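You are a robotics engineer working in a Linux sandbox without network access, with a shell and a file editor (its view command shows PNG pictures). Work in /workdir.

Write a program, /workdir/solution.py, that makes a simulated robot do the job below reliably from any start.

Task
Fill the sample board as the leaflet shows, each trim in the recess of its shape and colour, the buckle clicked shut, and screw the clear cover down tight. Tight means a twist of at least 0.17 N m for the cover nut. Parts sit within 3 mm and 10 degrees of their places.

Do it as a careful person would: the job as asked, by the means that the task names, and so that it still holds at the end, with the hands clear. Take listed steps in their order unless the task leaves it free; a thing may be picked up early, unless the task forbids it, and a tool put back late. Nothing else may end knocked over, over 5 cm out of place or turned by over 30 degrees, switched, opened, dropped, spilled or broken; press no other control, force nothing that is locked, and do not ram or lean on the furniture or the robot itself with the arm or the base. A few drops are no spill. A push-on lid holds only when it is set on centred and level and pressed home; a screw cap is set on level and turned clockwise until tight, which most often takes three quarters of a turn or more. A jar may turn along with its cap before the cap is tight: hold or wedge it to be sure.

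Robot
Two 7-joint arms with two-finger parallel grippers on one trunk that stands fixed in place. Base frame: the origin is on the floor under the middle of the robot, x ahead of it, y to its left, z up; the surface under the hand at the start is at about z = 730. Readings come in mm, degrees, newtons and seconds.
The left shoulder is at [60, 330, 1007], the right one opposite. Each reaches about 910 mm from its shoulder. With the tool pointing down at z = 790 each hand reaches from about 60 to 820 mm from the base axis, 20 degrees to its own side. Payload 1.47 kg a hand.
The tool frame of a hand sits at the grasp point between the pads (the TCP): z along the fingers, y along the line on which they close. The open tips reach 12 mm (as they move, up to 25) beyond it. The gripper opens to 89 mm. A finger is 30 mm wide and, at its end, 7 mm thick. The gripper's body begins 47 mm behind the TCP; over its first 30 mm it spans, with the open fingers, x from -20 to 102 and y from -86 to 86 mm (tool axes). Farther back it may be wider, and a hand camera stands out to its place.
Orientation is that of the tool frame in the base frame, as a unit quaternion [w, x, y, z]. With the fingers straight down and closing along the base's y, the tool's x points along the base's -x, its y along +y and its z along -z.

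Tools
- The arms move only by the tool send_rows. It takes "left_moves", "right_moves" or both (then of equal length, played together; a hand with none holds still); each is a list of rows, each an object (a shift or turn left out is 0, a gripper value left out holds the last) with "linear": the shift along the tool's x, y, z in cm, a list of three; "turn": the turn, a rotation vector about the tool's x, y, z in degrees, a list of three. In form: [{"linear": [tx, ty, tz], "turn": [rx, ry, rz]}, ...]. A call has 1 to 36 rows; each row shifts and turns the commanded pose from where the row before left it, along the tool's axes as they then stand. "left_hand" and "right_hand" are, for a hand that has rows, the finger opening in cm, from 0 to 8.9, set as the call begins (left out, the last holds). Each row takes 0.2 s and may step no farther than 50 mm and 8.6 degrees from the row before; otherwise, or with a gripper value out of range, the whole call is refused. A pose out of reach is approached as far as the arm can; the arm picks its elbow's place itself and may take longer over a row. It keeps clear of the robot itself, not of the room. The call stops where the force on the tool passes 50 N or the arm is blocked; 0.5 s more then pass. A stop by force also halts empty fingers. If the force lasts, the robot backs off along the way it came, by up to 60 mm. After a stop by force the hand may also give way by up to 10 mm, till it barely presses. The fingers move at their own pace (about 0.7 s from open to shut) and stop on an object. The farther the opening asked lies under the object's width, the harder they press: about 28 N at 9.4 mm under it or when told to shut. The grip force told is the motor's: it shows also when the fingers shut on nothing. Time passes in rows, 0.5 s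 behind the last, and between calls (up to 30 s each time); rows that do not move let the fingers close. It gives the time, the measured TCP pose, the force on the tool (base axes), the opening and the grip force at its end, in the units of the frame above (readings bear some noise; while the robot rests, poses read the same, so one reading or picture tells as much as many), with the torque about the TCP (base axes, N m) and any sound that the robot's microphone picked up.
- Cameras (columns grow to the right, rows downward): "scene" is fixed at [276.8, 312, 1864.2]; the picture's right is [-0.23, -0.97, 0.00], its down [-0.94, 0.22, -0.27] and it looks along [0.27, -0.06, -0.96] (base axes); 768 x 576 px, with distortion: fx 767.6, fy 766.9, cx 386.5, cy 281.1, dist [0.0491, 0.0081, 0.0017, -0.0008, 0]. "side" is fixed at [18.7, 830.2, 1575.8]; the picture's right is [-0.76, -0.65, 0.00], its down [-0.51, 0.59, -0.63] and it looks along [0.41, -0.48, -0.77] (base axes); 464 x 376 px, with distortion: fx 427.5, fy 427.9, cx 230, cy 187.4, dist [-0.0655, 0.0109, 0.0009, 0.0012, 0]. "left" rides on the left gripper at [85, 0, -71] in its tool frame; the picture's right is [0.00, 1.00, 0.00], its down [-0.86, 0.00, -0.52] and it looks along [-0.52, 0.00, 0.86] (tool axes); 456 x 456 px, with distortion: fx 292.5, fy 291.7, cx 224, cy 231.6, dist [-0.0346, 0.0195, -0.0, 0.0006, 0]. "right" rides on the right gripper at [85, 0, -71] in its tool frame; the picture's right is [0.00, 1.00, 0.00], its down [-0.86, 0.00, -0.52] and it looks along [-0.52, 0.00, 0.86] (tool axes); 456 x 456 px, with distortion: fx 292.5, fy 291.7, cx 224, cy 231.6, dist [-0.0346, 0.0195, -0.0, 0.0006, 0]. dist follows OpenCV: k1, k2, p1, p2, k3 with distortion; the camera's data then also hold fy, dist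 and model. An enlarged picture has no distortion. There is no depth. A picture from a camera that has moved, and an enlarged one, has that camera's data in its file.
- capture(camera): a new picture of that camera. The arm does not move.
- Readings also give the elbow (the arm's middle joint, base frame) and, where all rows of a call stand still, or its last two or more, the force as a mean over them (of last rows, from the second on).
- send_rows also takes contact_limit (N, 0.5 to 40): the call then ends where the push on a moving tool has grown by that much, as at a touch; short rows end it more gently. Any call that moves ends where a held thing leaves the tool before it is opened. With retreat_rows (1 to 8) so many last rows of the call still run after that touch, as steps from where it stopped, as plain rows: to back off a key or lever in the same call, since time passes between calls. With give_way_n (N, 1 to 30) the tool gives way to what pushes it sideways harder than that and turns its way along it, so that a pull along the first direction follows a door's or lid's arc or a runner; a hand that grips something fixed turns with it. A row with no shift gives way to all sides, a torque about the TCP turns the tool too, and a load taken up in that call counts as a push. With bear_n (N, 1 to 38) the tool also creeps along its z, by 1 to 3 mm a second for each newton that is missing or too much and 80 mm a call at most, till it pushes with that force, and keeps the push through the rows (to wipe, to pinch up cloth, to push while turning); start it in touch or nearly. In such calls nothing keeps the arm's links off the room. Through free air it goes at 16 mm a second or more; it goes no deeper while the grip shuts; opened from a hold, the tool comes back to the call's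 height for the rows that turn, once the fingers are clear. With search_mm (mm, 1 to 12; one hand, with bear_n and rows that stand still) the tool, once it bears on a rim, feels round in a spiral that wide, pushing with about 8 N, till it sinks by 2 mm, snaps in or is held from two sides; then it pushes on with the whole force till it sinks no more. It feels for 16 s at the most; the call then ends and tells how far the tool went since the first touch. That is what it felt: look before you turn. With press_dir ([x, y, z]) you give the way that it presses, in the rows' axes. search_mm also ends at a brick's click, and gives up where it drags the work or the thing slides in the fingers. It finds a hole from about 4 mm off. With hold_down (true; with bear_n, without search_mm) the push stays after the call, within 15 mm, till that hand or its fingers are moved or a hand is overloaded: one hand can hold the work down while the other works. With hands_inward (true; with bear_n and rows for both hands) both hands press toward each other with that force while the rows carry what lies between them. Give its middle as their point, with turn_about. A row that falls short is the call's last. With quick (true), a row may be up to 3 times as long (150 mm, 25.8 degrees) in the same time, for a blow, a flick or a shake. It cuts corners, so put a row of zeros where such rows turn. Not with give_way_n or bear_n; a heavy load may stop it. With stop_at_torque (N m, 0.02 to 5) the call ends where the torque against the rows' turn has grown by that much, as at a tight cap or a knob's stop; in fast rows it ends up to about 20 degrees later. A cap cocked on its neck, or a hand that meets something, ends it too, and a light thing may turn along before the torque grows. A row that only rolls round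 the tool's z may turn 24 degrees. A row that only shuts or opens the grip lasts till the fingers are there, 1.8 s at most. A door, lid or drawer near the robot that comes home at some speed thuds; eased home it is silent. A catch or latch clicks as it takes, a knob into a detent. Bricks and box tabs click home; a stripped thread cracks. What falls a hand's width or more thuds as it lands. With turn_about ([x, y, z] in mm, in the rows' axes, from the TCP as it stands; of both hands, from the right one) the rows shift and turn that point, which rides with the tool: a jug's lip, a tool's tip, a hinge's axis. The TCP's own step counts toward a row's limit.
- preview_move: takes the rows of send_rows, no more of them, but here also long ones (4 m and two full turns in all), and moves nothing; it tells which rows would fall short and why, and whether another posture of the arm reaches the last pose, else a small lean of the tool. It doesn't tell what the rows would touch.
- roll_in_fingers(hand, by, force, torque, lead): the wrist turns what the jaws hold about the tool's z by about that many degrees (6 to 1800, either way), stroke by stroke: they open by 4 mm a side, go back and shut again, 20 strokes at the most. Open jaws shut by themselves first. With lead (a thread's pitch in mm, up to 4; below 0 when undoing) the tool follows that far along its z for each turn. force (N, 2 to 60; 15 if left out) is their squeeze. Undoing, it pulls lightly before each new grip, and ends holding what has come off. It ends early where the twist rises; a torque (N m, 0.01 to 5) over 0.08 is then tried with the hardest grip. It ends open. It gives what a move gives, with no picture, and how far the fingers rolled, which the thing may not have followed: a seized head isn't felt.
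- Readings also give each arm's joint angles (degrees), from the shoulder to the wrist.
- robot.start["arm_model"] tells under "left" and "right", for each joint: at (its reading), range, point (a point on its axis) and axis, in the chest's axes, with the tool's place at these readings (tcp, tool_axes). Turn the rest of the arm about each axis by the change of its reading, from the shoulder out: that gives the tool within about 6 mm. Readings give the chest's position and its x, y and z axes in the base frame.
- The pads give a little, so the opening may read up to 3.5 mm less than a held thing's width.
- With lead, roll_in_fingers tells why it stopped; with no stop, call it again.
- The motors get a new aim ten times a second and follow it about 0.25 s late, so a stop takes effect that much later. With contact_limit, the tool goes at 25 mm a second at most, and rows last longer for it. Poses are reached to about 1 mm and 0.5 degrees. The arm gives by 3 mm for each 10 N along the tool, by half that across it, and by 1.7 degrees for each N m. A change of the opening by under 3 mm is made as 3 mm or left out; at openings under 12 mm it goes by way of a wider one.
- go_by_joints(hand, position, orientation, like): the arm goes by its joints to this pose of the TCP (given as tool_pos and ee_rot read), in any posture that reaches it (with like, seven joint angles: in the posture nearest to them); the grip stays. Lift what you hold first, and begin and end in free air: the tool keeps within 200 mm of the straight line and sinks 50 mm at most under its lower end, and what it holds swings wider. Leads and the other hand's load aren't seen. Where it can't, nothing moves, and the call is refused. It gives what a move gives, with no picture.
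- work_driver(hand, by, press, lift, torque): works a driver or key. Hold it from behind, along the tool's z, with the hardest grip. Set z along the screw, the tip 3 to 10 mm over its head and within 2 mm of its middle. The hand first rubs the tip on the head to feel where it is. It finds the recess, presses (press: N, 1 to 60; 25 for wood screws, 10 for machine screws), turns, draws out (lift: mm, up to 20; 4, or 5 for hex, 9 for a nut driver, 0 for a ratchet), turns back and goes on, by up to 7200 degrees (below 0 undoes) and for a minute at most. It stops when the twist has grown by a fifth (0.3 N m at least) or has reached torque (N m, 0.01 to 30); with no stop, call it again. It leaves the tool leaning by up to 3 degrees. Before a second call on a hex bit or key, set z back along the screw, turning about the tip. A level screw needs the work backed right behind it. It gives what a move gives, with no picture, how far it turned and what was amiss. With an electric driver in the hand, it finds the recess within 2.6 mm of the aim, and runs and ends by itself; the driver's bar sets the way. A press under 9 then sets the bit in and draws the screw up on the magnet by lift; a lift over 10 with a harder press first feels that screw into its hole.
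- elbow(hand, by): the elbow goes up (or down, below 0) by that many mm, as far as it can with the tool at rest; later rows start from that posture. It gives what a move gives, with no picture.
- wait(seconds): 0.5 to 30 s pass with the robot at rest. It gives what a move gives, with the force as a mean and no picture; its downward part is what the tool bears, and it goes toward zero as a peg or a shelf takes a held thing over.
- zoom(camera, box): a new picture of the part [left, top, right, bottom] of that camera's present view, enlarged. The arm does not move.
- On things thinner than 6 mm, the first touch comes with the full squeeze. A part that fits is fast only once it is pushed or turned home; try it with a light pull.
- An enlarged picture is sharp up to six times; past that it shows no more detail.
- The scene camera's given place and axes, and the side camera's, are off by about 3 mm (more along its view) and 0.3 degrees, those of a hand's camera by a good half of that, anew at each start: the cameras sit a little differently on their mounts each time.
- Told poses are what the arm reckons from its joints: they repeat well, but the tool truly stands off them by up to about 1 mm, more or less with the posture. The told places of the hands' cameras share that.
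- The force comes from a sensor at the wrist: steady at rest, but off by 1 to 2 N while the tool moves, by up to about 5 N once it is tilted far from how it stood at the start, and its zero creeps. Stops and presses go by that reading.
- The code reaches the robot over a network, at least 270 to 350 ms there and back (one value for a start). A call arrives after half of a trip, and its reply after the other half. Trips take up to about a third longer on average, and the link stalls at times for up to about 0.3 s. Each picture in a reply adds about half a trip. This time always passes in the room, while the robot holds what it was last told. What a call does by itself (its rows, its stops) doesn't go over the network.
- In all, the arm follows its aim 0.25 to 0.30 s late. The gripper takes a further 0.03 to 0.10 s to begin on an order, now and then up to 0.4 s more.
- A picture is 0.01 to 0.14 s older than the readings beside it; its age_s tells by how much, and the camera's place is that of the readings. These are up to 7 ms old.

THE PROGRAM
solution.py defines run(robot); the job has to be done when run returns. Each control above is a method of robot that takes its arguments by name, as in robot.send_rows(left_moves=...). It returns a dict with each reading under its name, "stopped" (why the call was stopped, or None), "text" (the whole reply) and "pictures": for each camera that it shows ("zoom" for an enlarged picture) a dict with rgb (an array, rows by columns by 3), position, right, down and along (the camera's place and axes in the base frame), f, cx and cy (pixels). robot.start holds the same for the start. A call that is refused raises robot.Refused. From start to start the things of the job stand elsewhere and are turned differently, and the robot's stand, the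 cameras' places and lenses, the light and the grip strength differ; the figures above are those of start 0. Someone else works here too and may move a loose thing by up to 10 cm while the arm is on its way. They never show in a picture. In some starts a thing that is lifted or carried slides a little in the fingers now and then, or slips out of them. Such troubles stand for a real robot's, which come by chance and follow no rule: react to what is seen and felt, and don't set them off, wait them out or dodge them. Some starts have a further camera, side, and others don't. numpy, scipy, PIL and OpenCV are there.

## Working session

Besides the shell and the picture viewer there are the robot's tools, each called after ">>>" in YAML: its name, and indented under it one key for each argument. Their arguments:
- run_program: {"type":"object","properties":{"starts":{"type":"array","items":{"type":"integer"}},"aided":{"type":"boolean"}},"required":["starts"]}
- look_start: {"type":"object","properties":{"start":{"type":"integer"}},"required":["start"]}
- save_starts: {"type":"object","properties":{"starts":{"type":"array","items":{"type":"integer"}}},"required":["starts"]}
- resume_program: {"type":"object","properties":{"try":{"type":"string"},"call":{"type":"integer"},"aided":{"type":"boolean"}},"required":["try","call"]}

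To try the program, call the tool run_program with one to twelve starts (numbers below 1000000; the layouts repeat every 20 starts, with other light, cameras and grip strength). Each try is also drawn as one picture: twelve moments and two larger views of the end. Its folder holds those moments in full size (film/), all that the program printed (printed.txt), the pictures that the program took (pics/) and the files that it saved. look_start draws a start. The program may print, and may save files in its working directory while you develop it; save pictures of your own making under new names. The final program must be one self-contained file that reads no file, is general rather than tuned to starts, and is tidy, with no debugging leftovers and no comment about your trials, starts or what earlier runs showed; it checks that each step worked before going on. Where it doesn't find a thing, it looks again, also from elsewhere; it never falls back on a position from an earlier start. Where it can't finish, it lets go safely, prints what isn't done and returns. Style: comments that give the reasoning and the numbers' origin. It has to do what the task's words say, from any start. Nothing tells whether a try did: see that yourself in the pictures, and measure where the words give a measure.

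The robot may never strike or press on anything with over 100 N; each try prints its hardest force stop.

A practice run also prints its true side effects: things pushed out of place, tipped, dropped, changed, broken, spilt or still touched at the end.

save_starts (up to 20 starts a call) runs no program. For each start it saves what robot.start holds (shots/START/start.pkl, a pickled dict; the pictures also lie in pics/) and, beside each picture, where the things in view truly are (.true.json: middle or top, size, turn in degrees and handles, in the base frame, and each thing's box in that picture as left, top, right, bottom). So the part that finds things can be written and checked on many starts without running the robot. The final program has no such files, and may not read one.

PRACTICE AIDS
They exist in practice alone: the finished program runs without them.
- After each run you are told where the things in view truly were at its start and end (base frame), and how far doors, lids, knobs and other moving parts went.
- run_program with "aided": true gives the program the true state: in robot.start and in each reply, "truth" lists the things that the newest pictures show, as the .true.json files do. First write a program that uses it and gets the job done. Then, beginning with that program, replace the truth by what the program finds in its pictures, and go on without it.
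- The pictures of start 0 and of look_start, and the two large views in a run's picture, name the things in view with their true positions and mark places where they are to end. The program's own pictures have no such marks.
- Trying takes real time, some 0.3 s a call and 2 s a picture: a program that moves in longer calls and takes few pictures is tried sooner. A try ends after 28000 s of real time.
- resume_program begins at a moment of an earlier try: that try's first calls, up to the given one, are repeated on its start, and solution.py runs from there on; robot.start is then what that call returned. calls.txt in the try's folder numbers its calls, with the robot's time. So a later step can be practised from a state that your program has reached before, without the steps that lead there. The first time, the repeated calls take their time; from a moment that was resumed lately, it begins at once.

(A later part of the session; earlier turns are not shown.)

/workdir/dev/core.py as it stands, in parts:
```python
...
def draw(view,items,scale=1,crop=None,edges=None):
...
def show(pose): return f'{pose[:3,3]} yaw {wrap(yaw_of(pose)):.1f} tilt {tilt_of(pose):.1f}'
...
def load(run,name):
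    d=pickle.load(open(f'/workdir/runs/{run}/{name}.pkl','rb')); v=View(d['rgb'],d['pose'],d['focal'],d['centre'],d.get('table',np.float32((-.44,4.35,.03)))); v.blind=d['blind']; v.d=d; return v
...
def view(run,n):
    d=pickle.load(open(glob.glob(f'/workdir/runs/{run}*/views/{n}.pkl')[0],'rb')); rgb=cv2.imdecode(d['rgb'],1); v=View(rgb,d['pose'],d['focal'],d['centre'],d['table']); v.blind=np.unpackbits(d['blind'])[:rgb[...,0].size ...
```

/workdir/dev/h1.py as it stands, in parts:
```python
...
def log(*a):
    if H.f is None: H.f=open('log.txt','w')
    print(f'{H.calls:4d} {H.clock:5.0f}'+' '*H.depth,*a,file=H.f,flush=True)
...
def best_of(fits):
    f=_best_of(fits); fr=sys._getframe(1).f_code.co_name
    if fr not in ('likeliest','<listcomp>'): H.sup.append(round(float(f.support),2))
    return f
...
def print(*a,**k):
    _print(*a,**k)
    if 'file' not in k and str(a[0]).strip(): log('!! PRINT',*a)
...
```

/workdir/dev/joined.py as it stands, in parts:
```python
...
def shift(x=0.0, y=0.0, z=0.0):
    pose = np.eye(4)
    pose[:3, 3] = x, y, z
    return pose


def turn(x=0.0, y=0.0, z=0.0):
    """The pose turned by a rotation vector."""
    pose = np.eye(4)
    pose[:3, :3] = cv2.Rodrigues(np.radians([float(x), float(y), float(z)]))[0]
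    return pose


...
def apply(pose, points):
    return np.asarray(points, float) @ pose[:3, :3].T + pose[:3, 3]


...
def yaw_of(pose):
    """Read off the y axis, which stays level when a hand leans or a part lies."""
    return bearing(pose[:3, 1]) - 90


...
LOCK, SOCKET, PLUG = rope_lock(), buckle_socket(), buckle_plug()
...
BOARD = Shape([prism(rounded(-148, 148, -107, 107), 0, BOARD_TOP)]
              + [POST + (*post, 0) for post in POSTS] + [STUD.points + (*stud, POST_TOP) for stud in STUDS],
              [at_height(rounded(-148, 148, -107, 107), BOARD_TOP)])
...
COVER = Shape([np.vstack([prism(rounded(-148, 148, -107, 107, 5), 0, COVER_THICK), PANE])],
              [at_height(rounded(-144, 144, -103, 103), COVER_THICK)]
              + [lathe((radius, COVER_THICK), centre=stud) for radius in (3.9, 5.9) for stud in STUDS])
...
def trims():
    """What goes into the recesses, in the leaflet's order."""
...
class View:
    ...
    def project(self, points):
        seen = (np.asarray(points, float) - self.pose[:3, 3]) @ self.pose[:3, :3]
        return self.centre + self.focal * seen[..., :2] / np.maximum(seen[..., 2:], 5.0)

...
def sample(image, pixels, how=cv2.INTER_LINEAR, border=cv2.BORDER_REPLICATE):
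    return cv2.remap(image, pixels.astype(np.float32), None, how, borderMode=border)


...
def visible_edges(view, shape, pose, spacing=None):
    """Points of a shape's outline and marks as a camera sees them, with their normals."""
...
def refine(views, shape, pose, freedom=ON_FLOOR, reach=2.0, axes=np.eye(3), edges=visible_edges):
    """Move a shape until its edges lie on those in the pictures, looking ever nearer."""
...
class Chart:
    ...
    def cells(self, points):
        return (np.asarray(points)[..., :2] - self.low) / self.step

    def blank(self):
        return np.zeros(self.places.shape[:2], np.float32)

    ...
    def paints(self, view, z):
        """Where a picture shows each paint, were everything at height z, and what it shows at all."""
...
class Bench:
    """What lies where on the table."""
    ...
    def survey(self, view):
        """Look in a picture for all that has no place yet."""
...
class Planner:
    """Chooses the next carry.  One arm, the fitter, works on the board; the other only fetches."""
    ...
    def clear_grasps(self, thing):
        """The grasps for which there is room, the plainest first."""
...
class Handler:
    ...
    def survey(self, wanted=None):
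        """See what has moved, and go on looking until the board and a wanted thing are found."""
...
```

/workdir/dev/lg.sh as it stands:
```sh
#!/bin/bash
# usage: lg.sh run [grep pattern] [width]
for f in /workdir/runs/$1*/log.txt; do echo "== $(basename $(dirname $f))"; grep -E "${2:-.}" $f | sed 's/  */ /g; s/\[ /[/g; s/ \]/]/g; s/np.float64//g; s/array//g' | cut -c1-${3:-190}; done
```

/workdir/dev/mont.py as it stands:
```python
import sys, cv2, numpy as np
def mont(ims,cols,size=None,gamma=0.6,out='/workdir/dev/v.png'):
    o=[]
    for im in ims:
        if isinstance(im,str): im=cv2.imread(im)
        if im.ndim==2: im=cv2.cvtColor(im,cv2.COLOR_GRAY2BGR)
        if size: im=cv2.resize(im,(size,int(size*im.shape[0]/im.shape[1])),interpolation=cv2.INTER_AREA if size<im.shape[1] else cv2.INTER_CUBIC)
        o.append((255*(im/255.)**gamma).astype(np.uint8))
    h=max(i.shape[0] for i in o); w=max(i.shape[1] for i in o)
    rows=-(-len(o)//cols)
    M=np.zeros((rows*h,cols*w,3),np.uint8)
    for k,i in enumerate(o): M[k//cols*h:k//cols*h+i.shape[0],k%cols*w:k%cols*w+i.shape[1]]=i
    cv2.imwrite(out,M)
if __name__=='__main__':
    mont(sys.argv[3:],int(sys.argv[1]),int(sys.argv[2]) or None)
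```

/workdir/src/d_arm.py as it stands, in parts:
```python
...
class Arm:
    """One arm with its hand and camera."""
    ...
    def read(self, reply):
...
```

View /workdir/runs/024_start44/film.png

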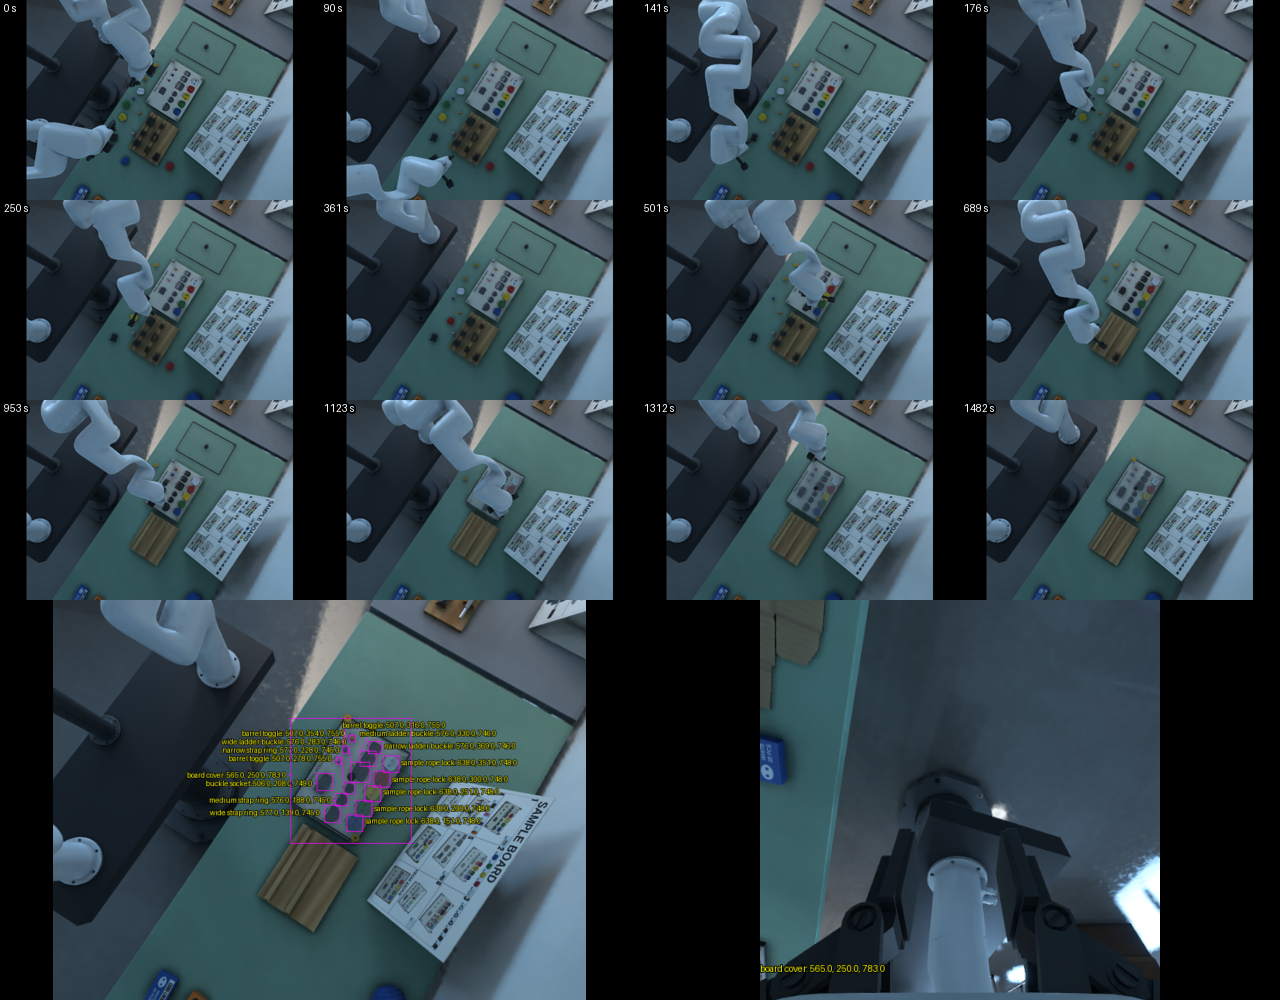

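```bash
cd /workdir && dev/lg.sh 024_start40 . 150 | awk '$1>=125 && $1<=165' | cut -c1-140; dev/lg.sh 024_start45 "white" 170; cat > dev/f2.py <<'E'
exec(open('/workdir/dev/core.py').read())
ims=[]
for run,n in (('024_start40',61),('024_start42',147)):
    v=view(run,n); v.blind[:]=False; b=Bench()
    for t in b.parts+[b.cover]: t.pose=v.d['poses'].get(t.name)
    b.board=v.d['board']; b.survey(v)
    pts=np.dstack([b.chart.places,b.chart.blank()+10]); im=sample(v.rgb,v.project(pts)); im=(255*(im/255.)**.6).astype(np.uint8)[:,:,::-1].copy()
    c,_=cv2.findContours(np.uint8(b.clutter>0),cv2.RETR_LIST,cv2.CHAIN_APPROX_SIMPLE); cv2.drawContours(im,c,-1,(0,0,255),1)
    for r in b.racks: cv2.polylines(im,[np.int32(b.chart.cells(r))],True,(0,255,255),1)
    P,_=b.chart.paints(v,10); m=im.copy(); m[P['wood']]=(0,200,255); m[P['table']]=(0,120,0)
    ims+=[im[430:1030,60:660],m[430:1030,60:660]]
mont([cv2.resize(i,(400,400),interpolation=cv2.INTER_AREA) for i in ims],4,gamma=1)
E
python3 dev/f2.py
```

```text
 126 273 track [0.35 -0.26 -0.06] -0.0 sup [0.74] view 39
 126 273 SEATED red rope lock [-0.12 -1.47 -0.43] yaw -0.3 tilt 2.3 truth err [-0.72 0.18 -1.74] -0 tilt 1 sup [0.81] view 39
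 130 282 locate white rope lock [344.83 138.6 -0.39] yaw -75.5 tilt 0.0 moved [-0.47 0.22 -0.39] truth err [-1.17 0.6 -0.84] -0 tilt 0 sup [
 135 290 take white rope lock left polar [-34. 343. 28. 318. -0. -0.] gap 49 36.9 27.6 N held [-0.15 -0.15 27.65] to [587.63 399.96 11.15] y
 137 295 track [-0.28 0.07 0.14] 0.05 sup [0.94] view 43
 138 295 hold [-2.28 0. 2.58] [-0.39 -3.65 -0.37] truth err [-1.08 -2.53 -3.29] 0 tilt 0 sup [0.7, 0.77] view 44
 140 301 lower [1.19 0.12 -1.01] -0.1 F [-0.7 0. 0.9]
 145 307 track [0.2 -0.18 -0.17] 0.1 sup [0.87] view 46
 145 307 !! NOT seated white rope lock [-1. -0.19 0.89] yaw -0.7 tilt 2.6 truth err [-1.59 -0.4 -1.44] 0 tilt 3 sup [0.8] view 46
 149 314 locate white rope lock [587.29 400.15 11.55] yaw -90.5 tilt 0.0 moved [-0.12 -0.45 -0.46] truth err [-1.71 -0.85 -1.9] 0 tilt 3 sup
 154 323 take white rope lock left polar [8. 532. 40. 262. -0. 0.] gap 49 36.9 27.7 N held [-0.36 -0.15 29.] to [587.55 399.85 11.12] yaw -9
 156 324 track [0.03 0.26 0.04] -0.09 sup [0.97] view 50
 157 324 hold [-1.51 0.02 1.29] [-0.35 -0.29 -0.25] truth err [-0.96 -2.41 -3.88] 0 tilt 3 sup [0.66, 0.75] view 51
 159 330 lower [-0.46 -0.5 -0.26] -0.1 F [-0.6 0.2 0.6]
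 164 338 track [-0.22 -0.38 -0.09] -0.02 sup [0.9] view 53
 164 338 !! NOT seated white rope lock [-2.55 -0.23 1.32] yaw 0.2 tilt 3.4 truth err [-0.88 -0.06 -1.06] 0 tilt 5 sup [0.81] view 53
== 024_start45
 134 295 locate white rope lock [360.73 -43.34 0.6] yaw -135.3 tilt 0.0 moved [0.31 -1.64 0.6] truth err [-0.27 0.66 0.15] -0 tilt 0 sup [0.09, 0.08, 0.19, 0.81] view 41
 139 304 take white rope lock left polar [-51. 480. 29. 276. -0. -0.] gap 49 36.7 25.3 N held [-0.45 -0.15 29.02] to [588.46 250.72 12.76] yaw -90.1 tilt 0.0 sup [0.79] v
 140 306 !! SETBACK in pass_over the white rope lock has slipped sup [] view 42
 140 306 !! PRINT Setback with the white rope lock: the white rope lock has slipped.
 140 306 emptied [('white rope lock', 24.7)]
 155 335 locate white rope lock [479.55 -13.09 16.3] yaw 32.2 tilt 0.0 moved [-0.47 -2.69 1.3] truth err [0.55 -0.09 -0.15] 0 tilt 177 sup [0.09, 0.18, 0.66, 0.67] view 4
 160 344 take white rope lock left polar [-39. 544. 45. 71. 0. -0.] gap 47 37.2 25.4 N held [7.26 -0.15 28.93] to [588.46 250.72 12.76] yaw -90.1 tilt 0.0 sup [0.65] view
 170 364 !! NOT seated white rope lock [-2.66 -0.28 1.39] yaw 0.7 tilt 3.4 truth err [-0.33 0.79 0.39] -0 tilt 175 sup [0.76] view 50
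 174 370 locate white rope lock [587.71 253.17 14.02] yaw -88.9 tilt 3.5 moved [0.04 0.05 0.17] truth err [-0.29 0.84 0.56] 0 tilt 175 sup [0.09, 0.18, 0.66, 0.75] view 5
 179 379 take white rope lock left polar [-8. 534. 41. 279. -0. -0.] gap 49 36.7 25.7 N held [0.27 -0.15 27.55] to [587.94 250.46 12.46] yaw -90.0 tilt 0.0 sup [0.76] vie
 189 393 !! NOT seated white rope lock [-1.75 -0.88 1.23] yaw -0.1 tilt 3.2 truth err [-0.5 -0. 0.23] -0 tilt 176 sup [0.75] view 57
 193 400 locate white rope lock [587.27 252.11 13.49] yaw -89.7 tilt 3.3 moved [-0.15 -0.19 -0.21] truth err [-0.65 -0.19 0.03] 0 tilt 176 sup [0.09, 0.17, 0.65, 0.72] vi
 198 408 take white rope lock left polar [-8. 533. 41. 279. -0. -0.] gap 49 36.7 25.9 N held [-0.32 -0.15 27.31] to [588.27 250.54 12.47] yaw -90.0 tilt 0.0 sup [0.78] vi
 208 423 SEATED white rope lock [-0.62 0.3 -0.18] yaw -0.8 tilt 1.4 truth err [-0.71 0.35 -0.09] 0 tilt 180 sup [0.62] view 64
```

View /workdir/dev/v.png

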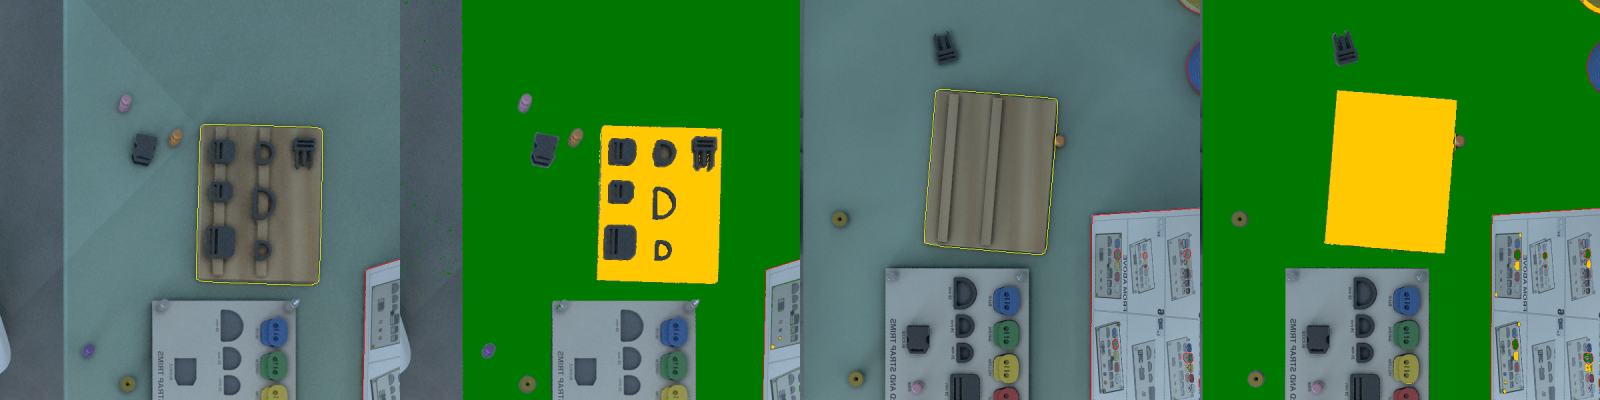

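```bash
cd /workdir && cat > dev/f1.py <<'E'
exec(open('/workdir/dev/core.py').read())
ims=[]
for run,n,dr in (('024_start45',42,0),('024_start45',46,0),('024_start40',44,0),('024_start40',44,1),('024_start40',37,1),('024_start41',52,1)):
    v=view(run,n); p=v.d['poses']['white rope lock']
    if v.d['held'] is not None: p=v.d['tool']@v.d['held']
    ims.append(draw(v,[(LOCK,p)]*dr,crop=(apply(p,LOCK.middle),32,450)))
mont(ims,3,gamma=1)
v=view('024_start40',61); v.blind[:]=False; b=Bench()
for t in b.parts+[b.cover]: t.pose=v.d['poses'].get(t.name)
b.board=v.d['board']; b.survey(v)
for t in b.trims[:5]: t.placed=True
class R: start=pickle.load(open('shots/0/start.pkl','rb'))
arms=[Arm(R,s) for s in ('left','right')]; pl=Planner(b,*arms); t=b.trims[5]
print(show(t.pose),len(pl.clear_grasps(t)),[(o.name,o.middle) for o in b.parts if norm(o.middle-t.middle)<90],b.board[2,3])
E
python3 dev/f1.py
```

```text
[918.01 828.52   0.  ] yaw -31.7 tilt 0.0 0 [('38 mm strap ring', array([918.01, 828.52,   3.  ]))] -0.9454101770345146
```

View /workdir/dev/v.png

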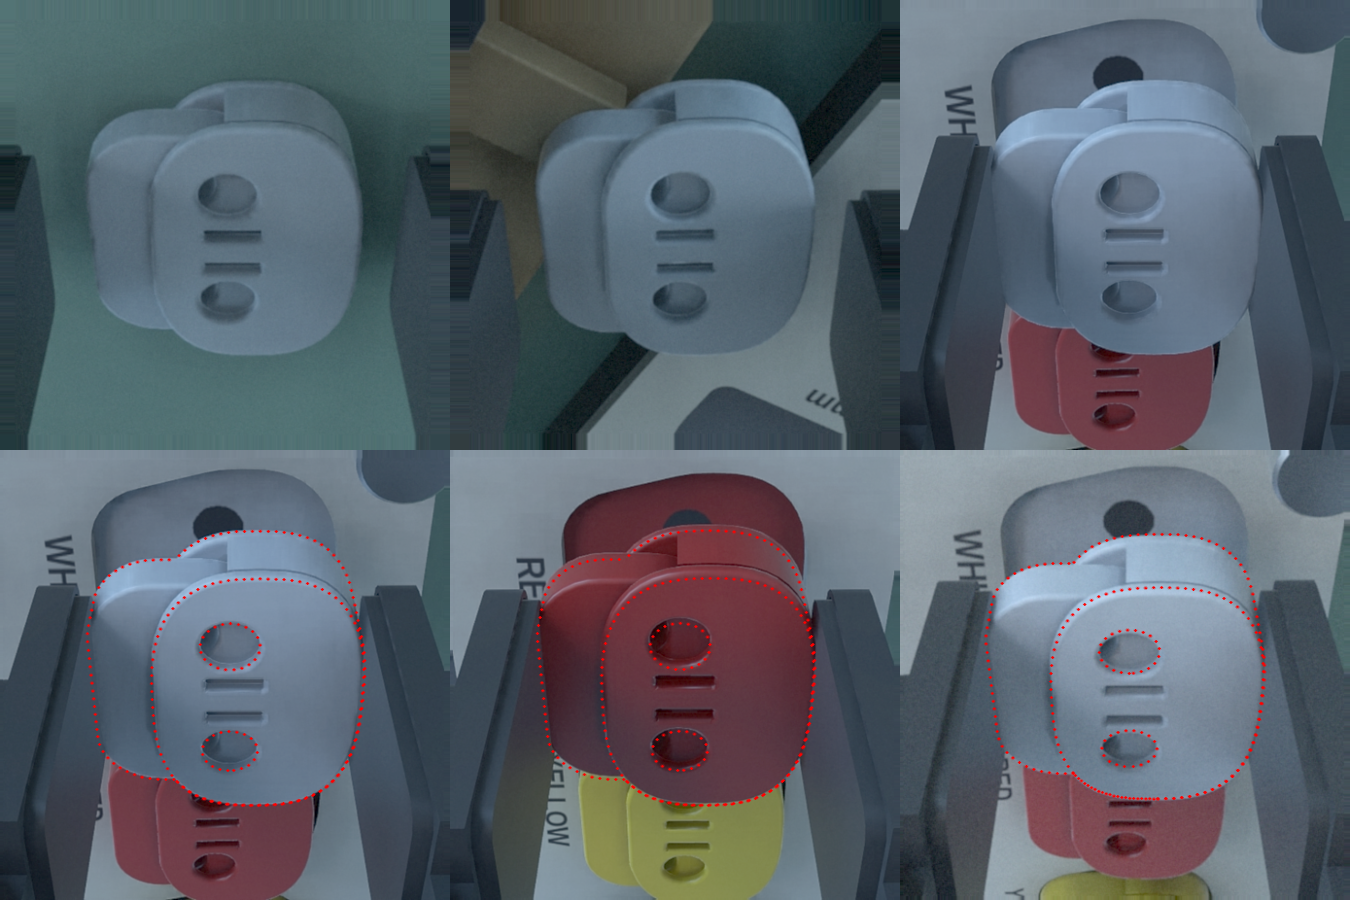

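```bash
cd /workdir && cat > dev/f3.py <<'E'
import re,glob,sys,numpy as np
np.set_printoptions(precision=1,suppress=True)
def vec(s): return np.array([float(x) for x in s.split()])
for f in sorted(glob.glob(f'runs/{sys.argv[1]}*/log.txt')):
    name=None; e0=None; n=0
    for l in open(f):
        m=re.search(r'locate (.*?) \[',l)
        if m and '!!' not in l:
            name=m.group(1); e=re.search(r'truth err \[(.*?)\]',l); e0=vec(e.group(1)) if e else None
        m=re.search(r' hold \[(.*?)\] \[(.*?)\] (truth err \[(.*?)\] (\S+) tilt (\S+))? ?sup (\[.*\]) view (\d+)',l)
        if m:
            d,r=vec(m.group(1)),vec(m.group(2)); n+=1
            de=vec(m.group(4))-e0 if m.group(4) and e0 is not None else np.zeros(3)
            tilt=float(m.group(6)) if m.group(6) else 0
            if abs(d).max()>0.9 or abs(r).max()>2 or abs(de).max()>1.5 or abs((tilt+45)%90-45)>2: print(f[14:16],name[:12],d,r,'derr',de,'tilt',tilt,m.group(7),m.group(8))
E
python3 dev/f3.py 024 | sed 's/  */ /g'
```

```text
40 white rope l [-2.3 0. 2.6] [-0.4 -3.6 -0.4] derr [ 0.1 -3.1 -2.5] tilt 0.0 [0.7, 0.77] 44
40 white rope l [-1.5 0. 1.3] [-0.3 -0.3 -0.2] derr [ 0.8 -1.6 -2. ] tilt 3.0 [0.66, 0.75] 51
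41 yellow rope [-0.2 -0.1 -0. ] [-0.1 -0.2 0.6] derr [0.3 1.8 0.4] tilt 0.0 [0.73] 27
41 white rope l [-2.5 0.1 2. ] [-0.6 -3.6 -0.6] derr [-0.7 -2.1 -1.6] tilt 0.0 [0.65, 0.76] 45
41 white rope l [-2. 0.1 1.9] [-0.7 -2.6 -0.5] derr [-0.3 -1.4 -1.9] tilt 1.0 [0.68, 0.76] 52
41 white rope l [-2.3 0.1 2. ] [-0.5 -2.9 -0.1] derr [-0.3 -2.8 -2.3] tilt 1.0 [0.66, 0.74] 59
41 white rope l [-2.3 0.2 2. ] [-0.9 -2.6 0.1] derr [-0.9 -1.6 -2.2] tilt 1.0 [0.68, 0.75] 66
41 white rope l [-1.5 0.1 1.9] [-0.6 -2.7 -0.3] derr [-0.8 -1.8 -2.1] tilt 1.0 [0.67, 0.76] 76
41 white rope l [-2. 0.1 1.7] [-0.6 -2.8 -0.5] derr [ 0.1 -2.6 -2.4] tilt 1.0 [0.69, 0.77] 83
41 white rope l [-2.3 0. 1.8] [-0.2 -2.8 -0.1] derr [-0.2 -2.6 -2.8] tilt 1.0 [0.68, 0.75] 90
41 buckle plug [ 0.8 -0.2 2.1] [-1. 0.3 4.6] derr [0. 0. 0.] tilt 0 [] 193
41 buckle plug [ 0.7 -0.1 1.3] [-0.6 -0.1 2.4] derr [0. 0. 0.] tilt 0 [] 194
42 green rope l [-1.1 0.1 0.4] [-0.2 -2.9 0.1] derr [-1.2 -1.9 -1. ] tilt 0.0 [0.75, 0.81] 20
42 white rope l [-2.1 -0.1 2.1] [ 0.1 -3.8 -0.2] derr [-0.1 -0.6 -2.1] tilt 0.0 [0.66, 0.76] 51
42 25 mm ladder [-3.5 -0. 3.1] [ 0.2 -0.4 -0.2] derr [ 0.6 -0.1 -0.8] tilt 0.0 [0.52, 0.78] 96
42 25 mm ladder [-1.6 0.1 1.4] [-0.3 -1.9 -0. ] derr [-1.2 -2.1 -1.9] tilt 0.0 [0.7, 0.79] 110
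43 white rope l [ 0.1 -0. -0. ] [-0.1 -0.3 0.6] derr [-0.8 -1.8 2.3] tilt 1.0 [0.71] 41
43 38 mm ladder [0.4 0. 0. ] [ 0.2 0.3 -0. ] derr [-0.2 -1.8 0.8] tilt 0.0 [0.74] 69
44 white rope l [-2.2 0. 2.2] [-0.7 -3.6 -0.1] derr [-0.4 -2.4 -1.2] tilt 0.0 [0.69, 0.75] 54
44 25 mm ladder [-1.1 0.1 1.6] [-0.6 -0.7 -0.1] derr [ 0.3 -1.4 -1.4] tilt 1.0 [0.69, 0.8] 89
44 near cover n [0.1 0.1 1.2] [-0.2 0.2 0. ] derr [0. 0. 0.] tilt 0 [0.73, 0.81, 0.89] 190
45 white rope l [-1.4 -0.4 1.9] [ 2.2 -2.6 0.3] derr [-0.7 -0.9 -1.2] tilt 177.0 [0.63, 0.72] 48
45 white rope l [-2.1 0. 2.1] [-0.4 -2.5 -0.2] derr [-0.3 -2.1 -2.8] tilt 179.0 [0.65, 0.73] 55
45 25 mm ladder [-1.2 -0.1 1.5] [ 0.4 -1. -0.1] derr [-0. -1.5 -1.1] tilt 0.0 [0.66, 0.75] 97
47 white rope l [-2.1 -0.1 1.9] [-0.2 -3.8 -0.7] derr [ 0.2 -1.1 -1.5] tilt 0.0 [0.69, 0.76] 57
47 white rope l [-2. -0.1 1.8] [-0.1 0.5 -0.3] derr [ 0.1 -2.2 -3.1] tilt 4.0 [0.54, 0.73] 64
```

```bash
cd /workdir && dev/lg.sh 024_start42 . 170 | awk '$1>=290 && $1<=350' | cut -c1-150; dev/lg.sh 024_start43 . 170 | awk '$1>=470 && $1<=600' | grep -v "check\b.*True" | cut -c1-140;  dev/lg.sh 024_start41 . 170 | awk '$1>=590 && $1<=700' | grep -v "check\b.*True" | cut -c1-140
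```

```text
 290 574 track [0.37 -0.54 -0.38] 0.07 sup [0.83] view 91
 290 574 SEATED 38 mm ladder buckle [0.16 -0.2 -0.43] yaw -0.0 tilt 0.5 truth err [0.32 -0.2 0.32] 0 tilt 0 sup [0.87] view 91
 294 584 locate 25 mm ladder buckle [407.27 -118.23 19.08] yaw -85.5 tilt 0.0 moved [-1.22 -0.36 0.08] truth err [0.27 -1.23 0.08] -1 tilt 0 sup [0.1,
 299 592 take 25 mm ladder buckle left polar [-52. 567. 46. 327. -0. -0.] gap 48 35.5 28.2 N held [-0.26 -0. 26.83] to [427.46 329.98 12.74] yaw -89.9
 301 597 track [-0.22 0.44 0.32] -0.06 sup [0.88] view 95
 302 597 hold [-3.55 -0.02 3.08] [0.19 -0.39 -0.16] truth err [0.84 -1.33 -0.73] 1 tilt 0 sup [0.52, 0.78] view 96
 304 602 lower [-0.24 0.02 0.9] -0.1 F [-0.3 -0.9 1.]
 309 610 track [0.4 -0.3 -0.11] 0.04 sup [0.84] view 98
 309 610 !! NOT seated 25 mm ladder buckle [-2.08 -0.53 0.97] yaw 0.0 tilt 6.1 truth err [1.09 -0.23 0.9] 0 tilt 6 sup [0.8] view 98
 313 616 locate 25 mm ladder buckle [426.91 331.99 13.75] yaw -89.6 tilt 5.2 moved [-0.21 -0.15 -0.17] truth err [0.88 -0.38 0.73] 0 tilt 6 sup [0.11,
 318 625 take 25 mm ladder buckle left polar [0. 367. 40. 270. -0. -0.] gap 48 35.5 28.4 N held [0.35 0. 26.41] to [427.63 330.11 12.95] yaw -89.9 til
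 320 626 track [-0.71 0.6 0.15] -0.14 sup [0.82] view 102
 321 626 hold [-0.24 0.01 0.01] [0.07 -0.06 -0.14] truth err [0.38 -0.75 -0.14] 0 tilt 1 sup [0.72] view 103
 323 631 lower [0.34 0.66 1.78] 0.2 F [-0.1 -0.9 0.7]
 326 636 lower [-0.4 0.11 1.68] -0.4 F [-0.4 -1.3 0.4]
 329 640 lower [0. 0.19 1.78] 0.2 F [-0.4 -1. 0.7]
 332 645 lower [-0.4 -0.11 1.68] 0.1 F [-0.3 -1.2 0.8]
 335 649 lower [-0.2 0.39 1.78] 0.1 F [-0.4 -0.8 1.]
 338 654 lower [-0.13 -0.22 1.58] -0.1 F [-0.6 -0.8 0.7]
 341 659 lower [0.27 -0.12 1.58] -0.1 F [-0.4 -1. 1.]
 344 663 lower [0.07 0.11 1.79] -0.1 F [-0.2 -0.9 0.6]
 349 670 track [0.51 -0.69 -0.15] 0.07 sup [0.78] view 105
 349 670 !! NOT seated 25 mm ladder buckle [-2.05 -0.52 1.01] yaw -0.7 tilt 6.2 truth err [0.91 -0.35 0.94] -1 tilt 6 sup [0.76] view 105
 470 946 cover [419.25 539.04 0.2] yaw 172.2 tilt 0.6 rel [-286.84 3.41 0.16] yaw -97.2 tilt 0.6 sup [0.59, 0.71] view 139
 475 960 take cover left polar [30. 416. 32. 142. 0. 0.] gap 40 24.0 26.9 N held [0.98 0. 32.58] to [412.9 252.25 41.04] yaw 89.4 tilt 0.0 s
 480 965 hold [0. 0.02 0.16] [-0.54 0.05 0.16] sup [] view 141
 482 970 lower [0.7 0.68 12.82] 0.2 F [-0.2 0.2 -1.1]
 487 972 hold [-0.01 -0.01 -0.04] [-0.04 -0.47 -0.07] sup [] view 142
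 489 977 lower [-0.55 -0.41 11.98] -0.2 F [0.1 -0.4 -2.]
 494 979 hold [-0.03 -0.01 0.] [-0.13 -1.08 -0.11] sup [] view 143
 496 984 lower [-0.38 -0.31 12.5] -0.3 F [0.3 -0.2 -1.6]
 501 985 hold [-0.02 -0.02 0.01] [-0.08 -0.88 -0.02] sup [] view 144
 503 991 lower [0.62 -0.25 12.7] 0.1 F [-0.5 0.2 -1.3]
 508 992 hold [-0.01 -0.01 -0.01] [-0.03 -0.49 -0.1] sup [] view 145
 510 998 lower [0.12 0.09 12.75] 0.1 F [-0.3 0.2 -1.5]
 515 999 hold [-0.14 0.15 -0.35] [-0.29 0.95 1.68] sup [] view 146
 517 1004 lower [-0.42 0.03 13.06] -0.2 F [0. 0.3 -1.8]
 522 1006 hold [-0.14 0.12 0.07] [0.32 0.9 0.03] sup [] view 147
 524 1011 lower [-0.01 0.4 13.26] 0.4 F [0. 0.5 -1.4]
 529 1012 hold [-0.13 0.13 0.02] [0.3 0.94 -0.06] sup [] view 148
 531 1018 lower [-0.41 -0.03 13.12] -0.2 F [-0.2 0.5 -1.6]
 536 1019 hold [-0.13 0.13 0.03] [0.19 0.64 -0.09] sup [] view 149
 536 1019 !! SETBACK in lay_cover its holes do not find the studs sup [] view 149
 536 1019 !! PRINT Setback with the cover: its holes do not find the studs.
 539 1032 emptied [('cover', 24.0)]
 549 1036 survey [412.9 252.25 0.04] yaw -90.6 tilt 0.0 missing [] sup [0.93] view 150
 559 1058 board [412.5 251.62 -0.08] yaw -90.6 tilt 0.0 sup [0.95, 0.83] view 152
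 559 1058 DONE check_trims
 569 1074 cover [419.7 543.22 -0.11] yaw 173.9 tilt 0.6 rel [-291.66 4.31 -0.03] yaw -95.5 tilt 0.6 sup [0.86, 0.86, 0.57, 0.73] view 154
 574 1088 take cover left polar [31. 418. 32. 143. 0. 0.] gap 40 24.0 26.8 N held [0.4 0. 32.66] to [412.5 251.62 40.92] yaw 89.4 tilt 0.0 s
 579 1092 hold [0. 0.01 0.1] [-0.44 0.08 0.16] sup [] view 156
 581 1098 lower [-0.4 0.09 11.72] -0.4 F [0.2 -0.3 -2.]
 586 1100 hold [-0.01 -0.02 -0.] [-0.01 -0.28 -0.11] sup [] view 157
 588 1105 lower [0.27 0.51 12.82] 0.2 F [-0.2 0.3 -1.6]
 593 1106 hold [-0.02 -0.01 -0.01] [-0.08 -0.63 -0.06] sup [] view 158
 595 1114 lower [-0.62 -0.34 0.54] 0.0 F [-0.1 0. -1.9]
 593 1141 board [415.87 150.36 1.23] yaw -89.9 tilt 0.0 sup [0.95, 0.94] view 189
 593 1141 DONE check_trims
 595 1150 elbow [44. -39. -60. 147. -39. 61. -59.] -> [11. -22. -30. 149. -14. 51. -78.]
 604 1159 cover [380.32 447.71 0.98] yaw 3.4 tilt 0.0 rel [-297.38 -35.27 -0.25] yaw 93.4 tilt 0.0 sup [0.75, 0.71, 0.62, 0.64] view 191
 609 1172 take cover left polar [20. 341. 33. 163. 0. 0.] gap 40 23.9 28.1 N held [-0.16 0. 32.27] to [415.87 150.36 42.23] yaw -89.9 tilt 0
 614 1177 hold [0.78 -0.18 2.14] [-1. 0.3 4.57] sup [] view 193
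 616 1185 lower [-0.82 0.21 4.97] -0.0 F [-0.2 -0.2 -1.8]
 621 1186 hold [0.66 -0.11 1.29] [-0.56 -0.11 2.36] sup [] view 194
 623 1192 lower [0.33 -0.17 9.98] -0.0 F [0. -0.3 -1.9]
 628 1193 !! SETBACK in see_hold the cover has slid in the fingers sup [] view 195
 628 1193 !! PRINT Setback with the cover: the cover has slid in the fingers.
 631 1206 emptied [('cover', 23.7)]
 641 1211 survey [415.87 150.36 1.23] yaw -89.9 tilt 0.0 missing [] sup [0.9] view 196
 651 1233 board [415.95 150.53 1.18] yaw -90.0 tilt 0.0 sup [0.95, 0.94] view 198
 651 1233 DONE check_trims
 661 1248 cover [375.17 455.55 1.08] yaw 4.8 tilt 0.0 rel [-305.04 -40.54 -0.1] yaw 94.7 tilt 0.0 sup [0.77, 0.78, 0.65, 0.65] view 200
 666 1261 take cover left polar [22. 339. 33. 163. 0. 0.] gap 40 23.9 27.9 N held [-0.12 0. 31.6] to [415.95 150.53 42.18] yaw -90.0 tilt 0.
 671 1267 hold [-0.01 -0.01 0.16] [-0.03 -0.34 0.17] sup [] view 202
 673 1274 lower [-0.83 -0.16 -0.14] 0.0 F [0.3 -0.3 -1.9]
 685 1288 cover [416.2 150.95 42.07] yaw -89.9 tilt 0.1 rel [-0.42 0.26 40.89] yaw 0.1 tilt 0.1 sup [0.71, 0.75] view 204
 685 1288 DONE lay_cover cover
 689 1299 locate far cover nut [209.63 80.71 0.11] yaw 2.6 tilt 0.0 moved [-0.11 -0.05 0.11] sup [0.13, 0.2, 0.66, 0.71] view 206
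 694 1308 take far cover nut left polar [-59. 291. 29. 62. 0. -0.] gap 34 21.3 27.9 N held [0.59 0. 29.07] to [512.05 13.61 45.18] yaw -90.0
 698 1318 hold [-0.08 0.13 -0.02] [-0.04 -0.39 0.] sup [0.86, 0.76] view 209
 700 1324 lower [0.85 -0.28 -0.3] -0.3 F [-0.3 -0.8 0.5]
```

```bash
cd /workdir && cat > dev/f4.py <<'E'
exec(open('/workdir/dev/core.py').read())
import re
ims=[]
for f in sorted(glob.glob('runs/024*/log.txt'))+glob.glob('runs/022*/log.txt'):
    run=f.split('/')[1]; on=False; k=0; L=open(f).read().splitlines()
    for i,l in enumerate(L):
        if ' take ' in l: on='take cover' in l; k=0
        if on and ' hold ' in l and k<2:
            k+=1; n=int(l.split()[-1]); v=view(run,n); c=v.d['tool']@v.d['held']; ax=v.d['tool'][:3,:3]
            fit=refine([v],COVER,c,(2,.3,3,3,6,3),4.,ax)
            f2=best_of(refine([v],COVER,c@turn(z=a),(2,.3,3,3,6,3),4.,ax) for a in range(-12,13,3))
            fb=refine([v],BOARD,v.d['board'],(3,3,.3,0,0,1),2.)
            print(run,n,round(fit.support,2),round(f2.support,2),round(yaw_of(inv(c)@f2.pose),1),'board',(fb.pose-v.d['board'])[:3,3],round(yaw_of(fb.pose)-yaw_of(v.d['board']),2),round(fb.support,2),L[i+1][12:45])
            if k==1 and len(ims)<3: ims.append(draw(v,[(BOARD,fb.pose),(COVER,f2.pose)],.6))
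mont(ims,3,gamma=1)
E
python3 dev/f4.py
```

```text
024_start41 193 0.58 0.82 -5.2 board [-0.2   0.03 -0.3 ] -0.01 0.98  lower [-0.82  0.21  4.97] -0.0 F
024_start41 194 0.52 0.81 -0.6 board [-0.22 -0.32 -0.38] -0.09 0.98  lower [ 0.33 -0.17  9.98] -0.0 F
024_start41 202 0.77 0.77 -0.2 board [-0.43 -0.35 -0.24] 0.11 0.86  lower [-0.83 -0.16 -0.14] 0.0 F 
024_start43 141 0.81 0.82 -0.1 board [-0.14 -0.38 -0.02] 0.21 0.79  lower [ 0.7   0.68 12.82] 0.2 F 
024_start43 142 0.83 0.83 0.1 board [-0.28 -0.31 -0.02] 0.25 0.74  lower [-0.55 -0.41 11.98] -0.2 F
024_start43 156 0.82 0.82 -0.2 board [ 0.21 -0.28 -0.05] 0.22 0.74  lower [-0.4   0.09 11.72] -0.4 F
024_start43 157 0.83 0.83 0.1 board [-0.14 -0.08 -0.15] -0.22 0.71  lower [ 0.27  0.51 12.82] 0.2 F 
024_start44 158 0.78 0.78 -0.0 board [-0.19 -0.04 -0.19] 0.08 0.97  lower [ 0.29 -0.4  -0.35] 0.3 F 
024_start47 181 0.73 0.73 -0.0 board [ 0.09 -0.01  0.14] 0.08 0.89  lower [-0.55  0.46  8.67] 0.2 F 
024_start47 182 0.74 0.74 -0.1 board [ 0.31 -0.17  0.14] 0.12 0.83  lower [-0.43  0.39  0.09] -0.1 F
022_start0 32 0.7 0.7 -0.2 board [-0.38 -0.07  0.07] 0.09 0.91  lower [-0.66  0.14 -0.03] 0.1 F 
```

View /workdir/dev/v.png

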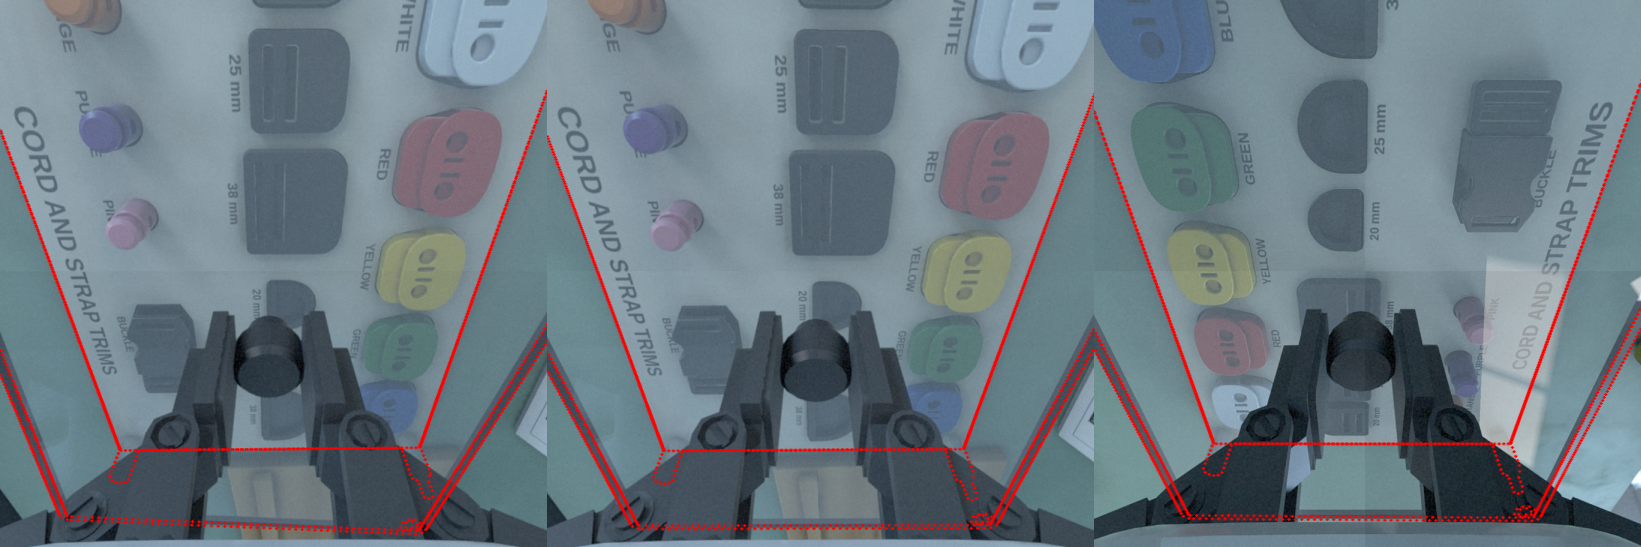

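```bash
cd /workdir && cat > dev/f5.py <<'E'
exec(open('/workdir/dev/core.py').read())
import re,collections
b=Bench(); T={t.name:t for t in b.parts}
def cases(pat):
    for f in sorted(glob.glob(f'runs/{pat}*/log.txt')):
        run=f.split('/')[1]; name=None
        for l in open(f):
            m=re.search(r' take (.*?) (left|right) polar',l)
            if m: name=m.group(1)
            if ' hold [' in l and name in T: yield run,int(l.split()[-1]),name
if __name__=='__main__':
  R=collections.defaultdict(list)
  for run,n,name in list(cases('024'))+list(cases('023')):
    v=view(run,n); sh=T[name].shape; tool=v.d['tool']; c=tool@v.d['held']; ax=tool[:3,:3]; v.blind[:]=False; spin=0 if sh.round else 3
    half=v.d['gap']/2
    def free_edges(view,shape,pose):
        p,nn=visible_edges(view,shape,pose); q=apply(inv(tool)@pose,p); k=(abs(q[:,1])<half-1.0)|(abs(q[:,0])>15)
        return p[k],nn[k]
    row=[]
    for e in (visible_edges,free_edges):
        f0=best_of(refine([v],sh,tool@shift(x)@v.d['held'],(3,1,.05,.5,.3,spin),1.,ax,e) for x in (0,-1,1))
        f1=best_of(refine([v],sh,tool@shift(-.85*z,0,z)@v.d['held'],(3,1,3,.5,.3,spin),1.,ax,e) for z in (0,-1.5,1.5))
        row+=[(inv(tool)@f0.pose-v.d['held'])[0,3],f0.support,(inv(tool)@f1.pose-v.d['held'])[2,3],f1.support]
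    R[name if name.split()[-1] in('ring','buckle','socket','plug') or 'white' in name else name.split()[-1]].append(row)
  for k,r in R.items(): print(f'{k:22s}',len(r),np.median(r,0),'sd',np.std(r,0)[[0,2,4,6]])
E
python3 dev/f5.py
```

```text
lock                   33 [ 0.03  0.77 -0.23  0.77  0.04  0.84 -0.49  0.84] sd [0.41 0.31 0.38 0.34]
white rope lock        22 [-0.24  0.68  0.09  0.69 -0.22  0.78 -0.33  0.78] sd [0.28 0.56 0.27 0.57]
25 mm strap ring       8 [ 0.03  0.77  0.62  0.81  0.01  0.88 -0.21  0.88] sd [0.25 0.31 0.26 0.21]
20 mm strap ring       8 [ 0.06  0.78  0.61  0.81  0.07  0.87 -0.3   0.87] sd [0.19 0.22 0.19 0.27]
38 mm ladder buckle    8 [-0.14  0.74  0.41  0.79 -0.13  0.87 -0.11  0.88] sd [0.25 0.23 0.25 0.18]
25 mm ladder buckle    10 [-0.18  0.71  0.9   0.76 -0.19  0.83  0.1   0.83] sd [0.39 0.74 0.38 0.74]
20 mm ladder buckle    8 [0.06 0.74 0.7  0.79 0.06 0.86 0.15 0.86] sd [0.22 0.23 0.22 0.18]
buckle socket          19 [ 0.04  0.78  0.45  0.81  0.07  0.86 -0.16  0.85] sd [0.3  0.56 0.3  0.79]
toggle                 21 [-0.06  0.79  0.02  0.79 -0.06  0.97 -0.22  0.97] sd [0.24 0.25 0.23 0.24]
buckle plug            13 [-0.08  0.8   0.05  0.79 -0.05  0.81 -0.18  0.82] sd [0.33 0.2  0.32 0.17]
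38 mm strap ring       7 [-0.05  0.82  0.16  0.83 -0.05  0.94 -0.05  0.94] sd [0.32 0.21 0.33 0.18]
nut                    7 [-0.16  0.81 -0.64  0.85 -0.16  0.82 -0.84  0.84] sd [0.5  0.72 0.51 0.77]
```

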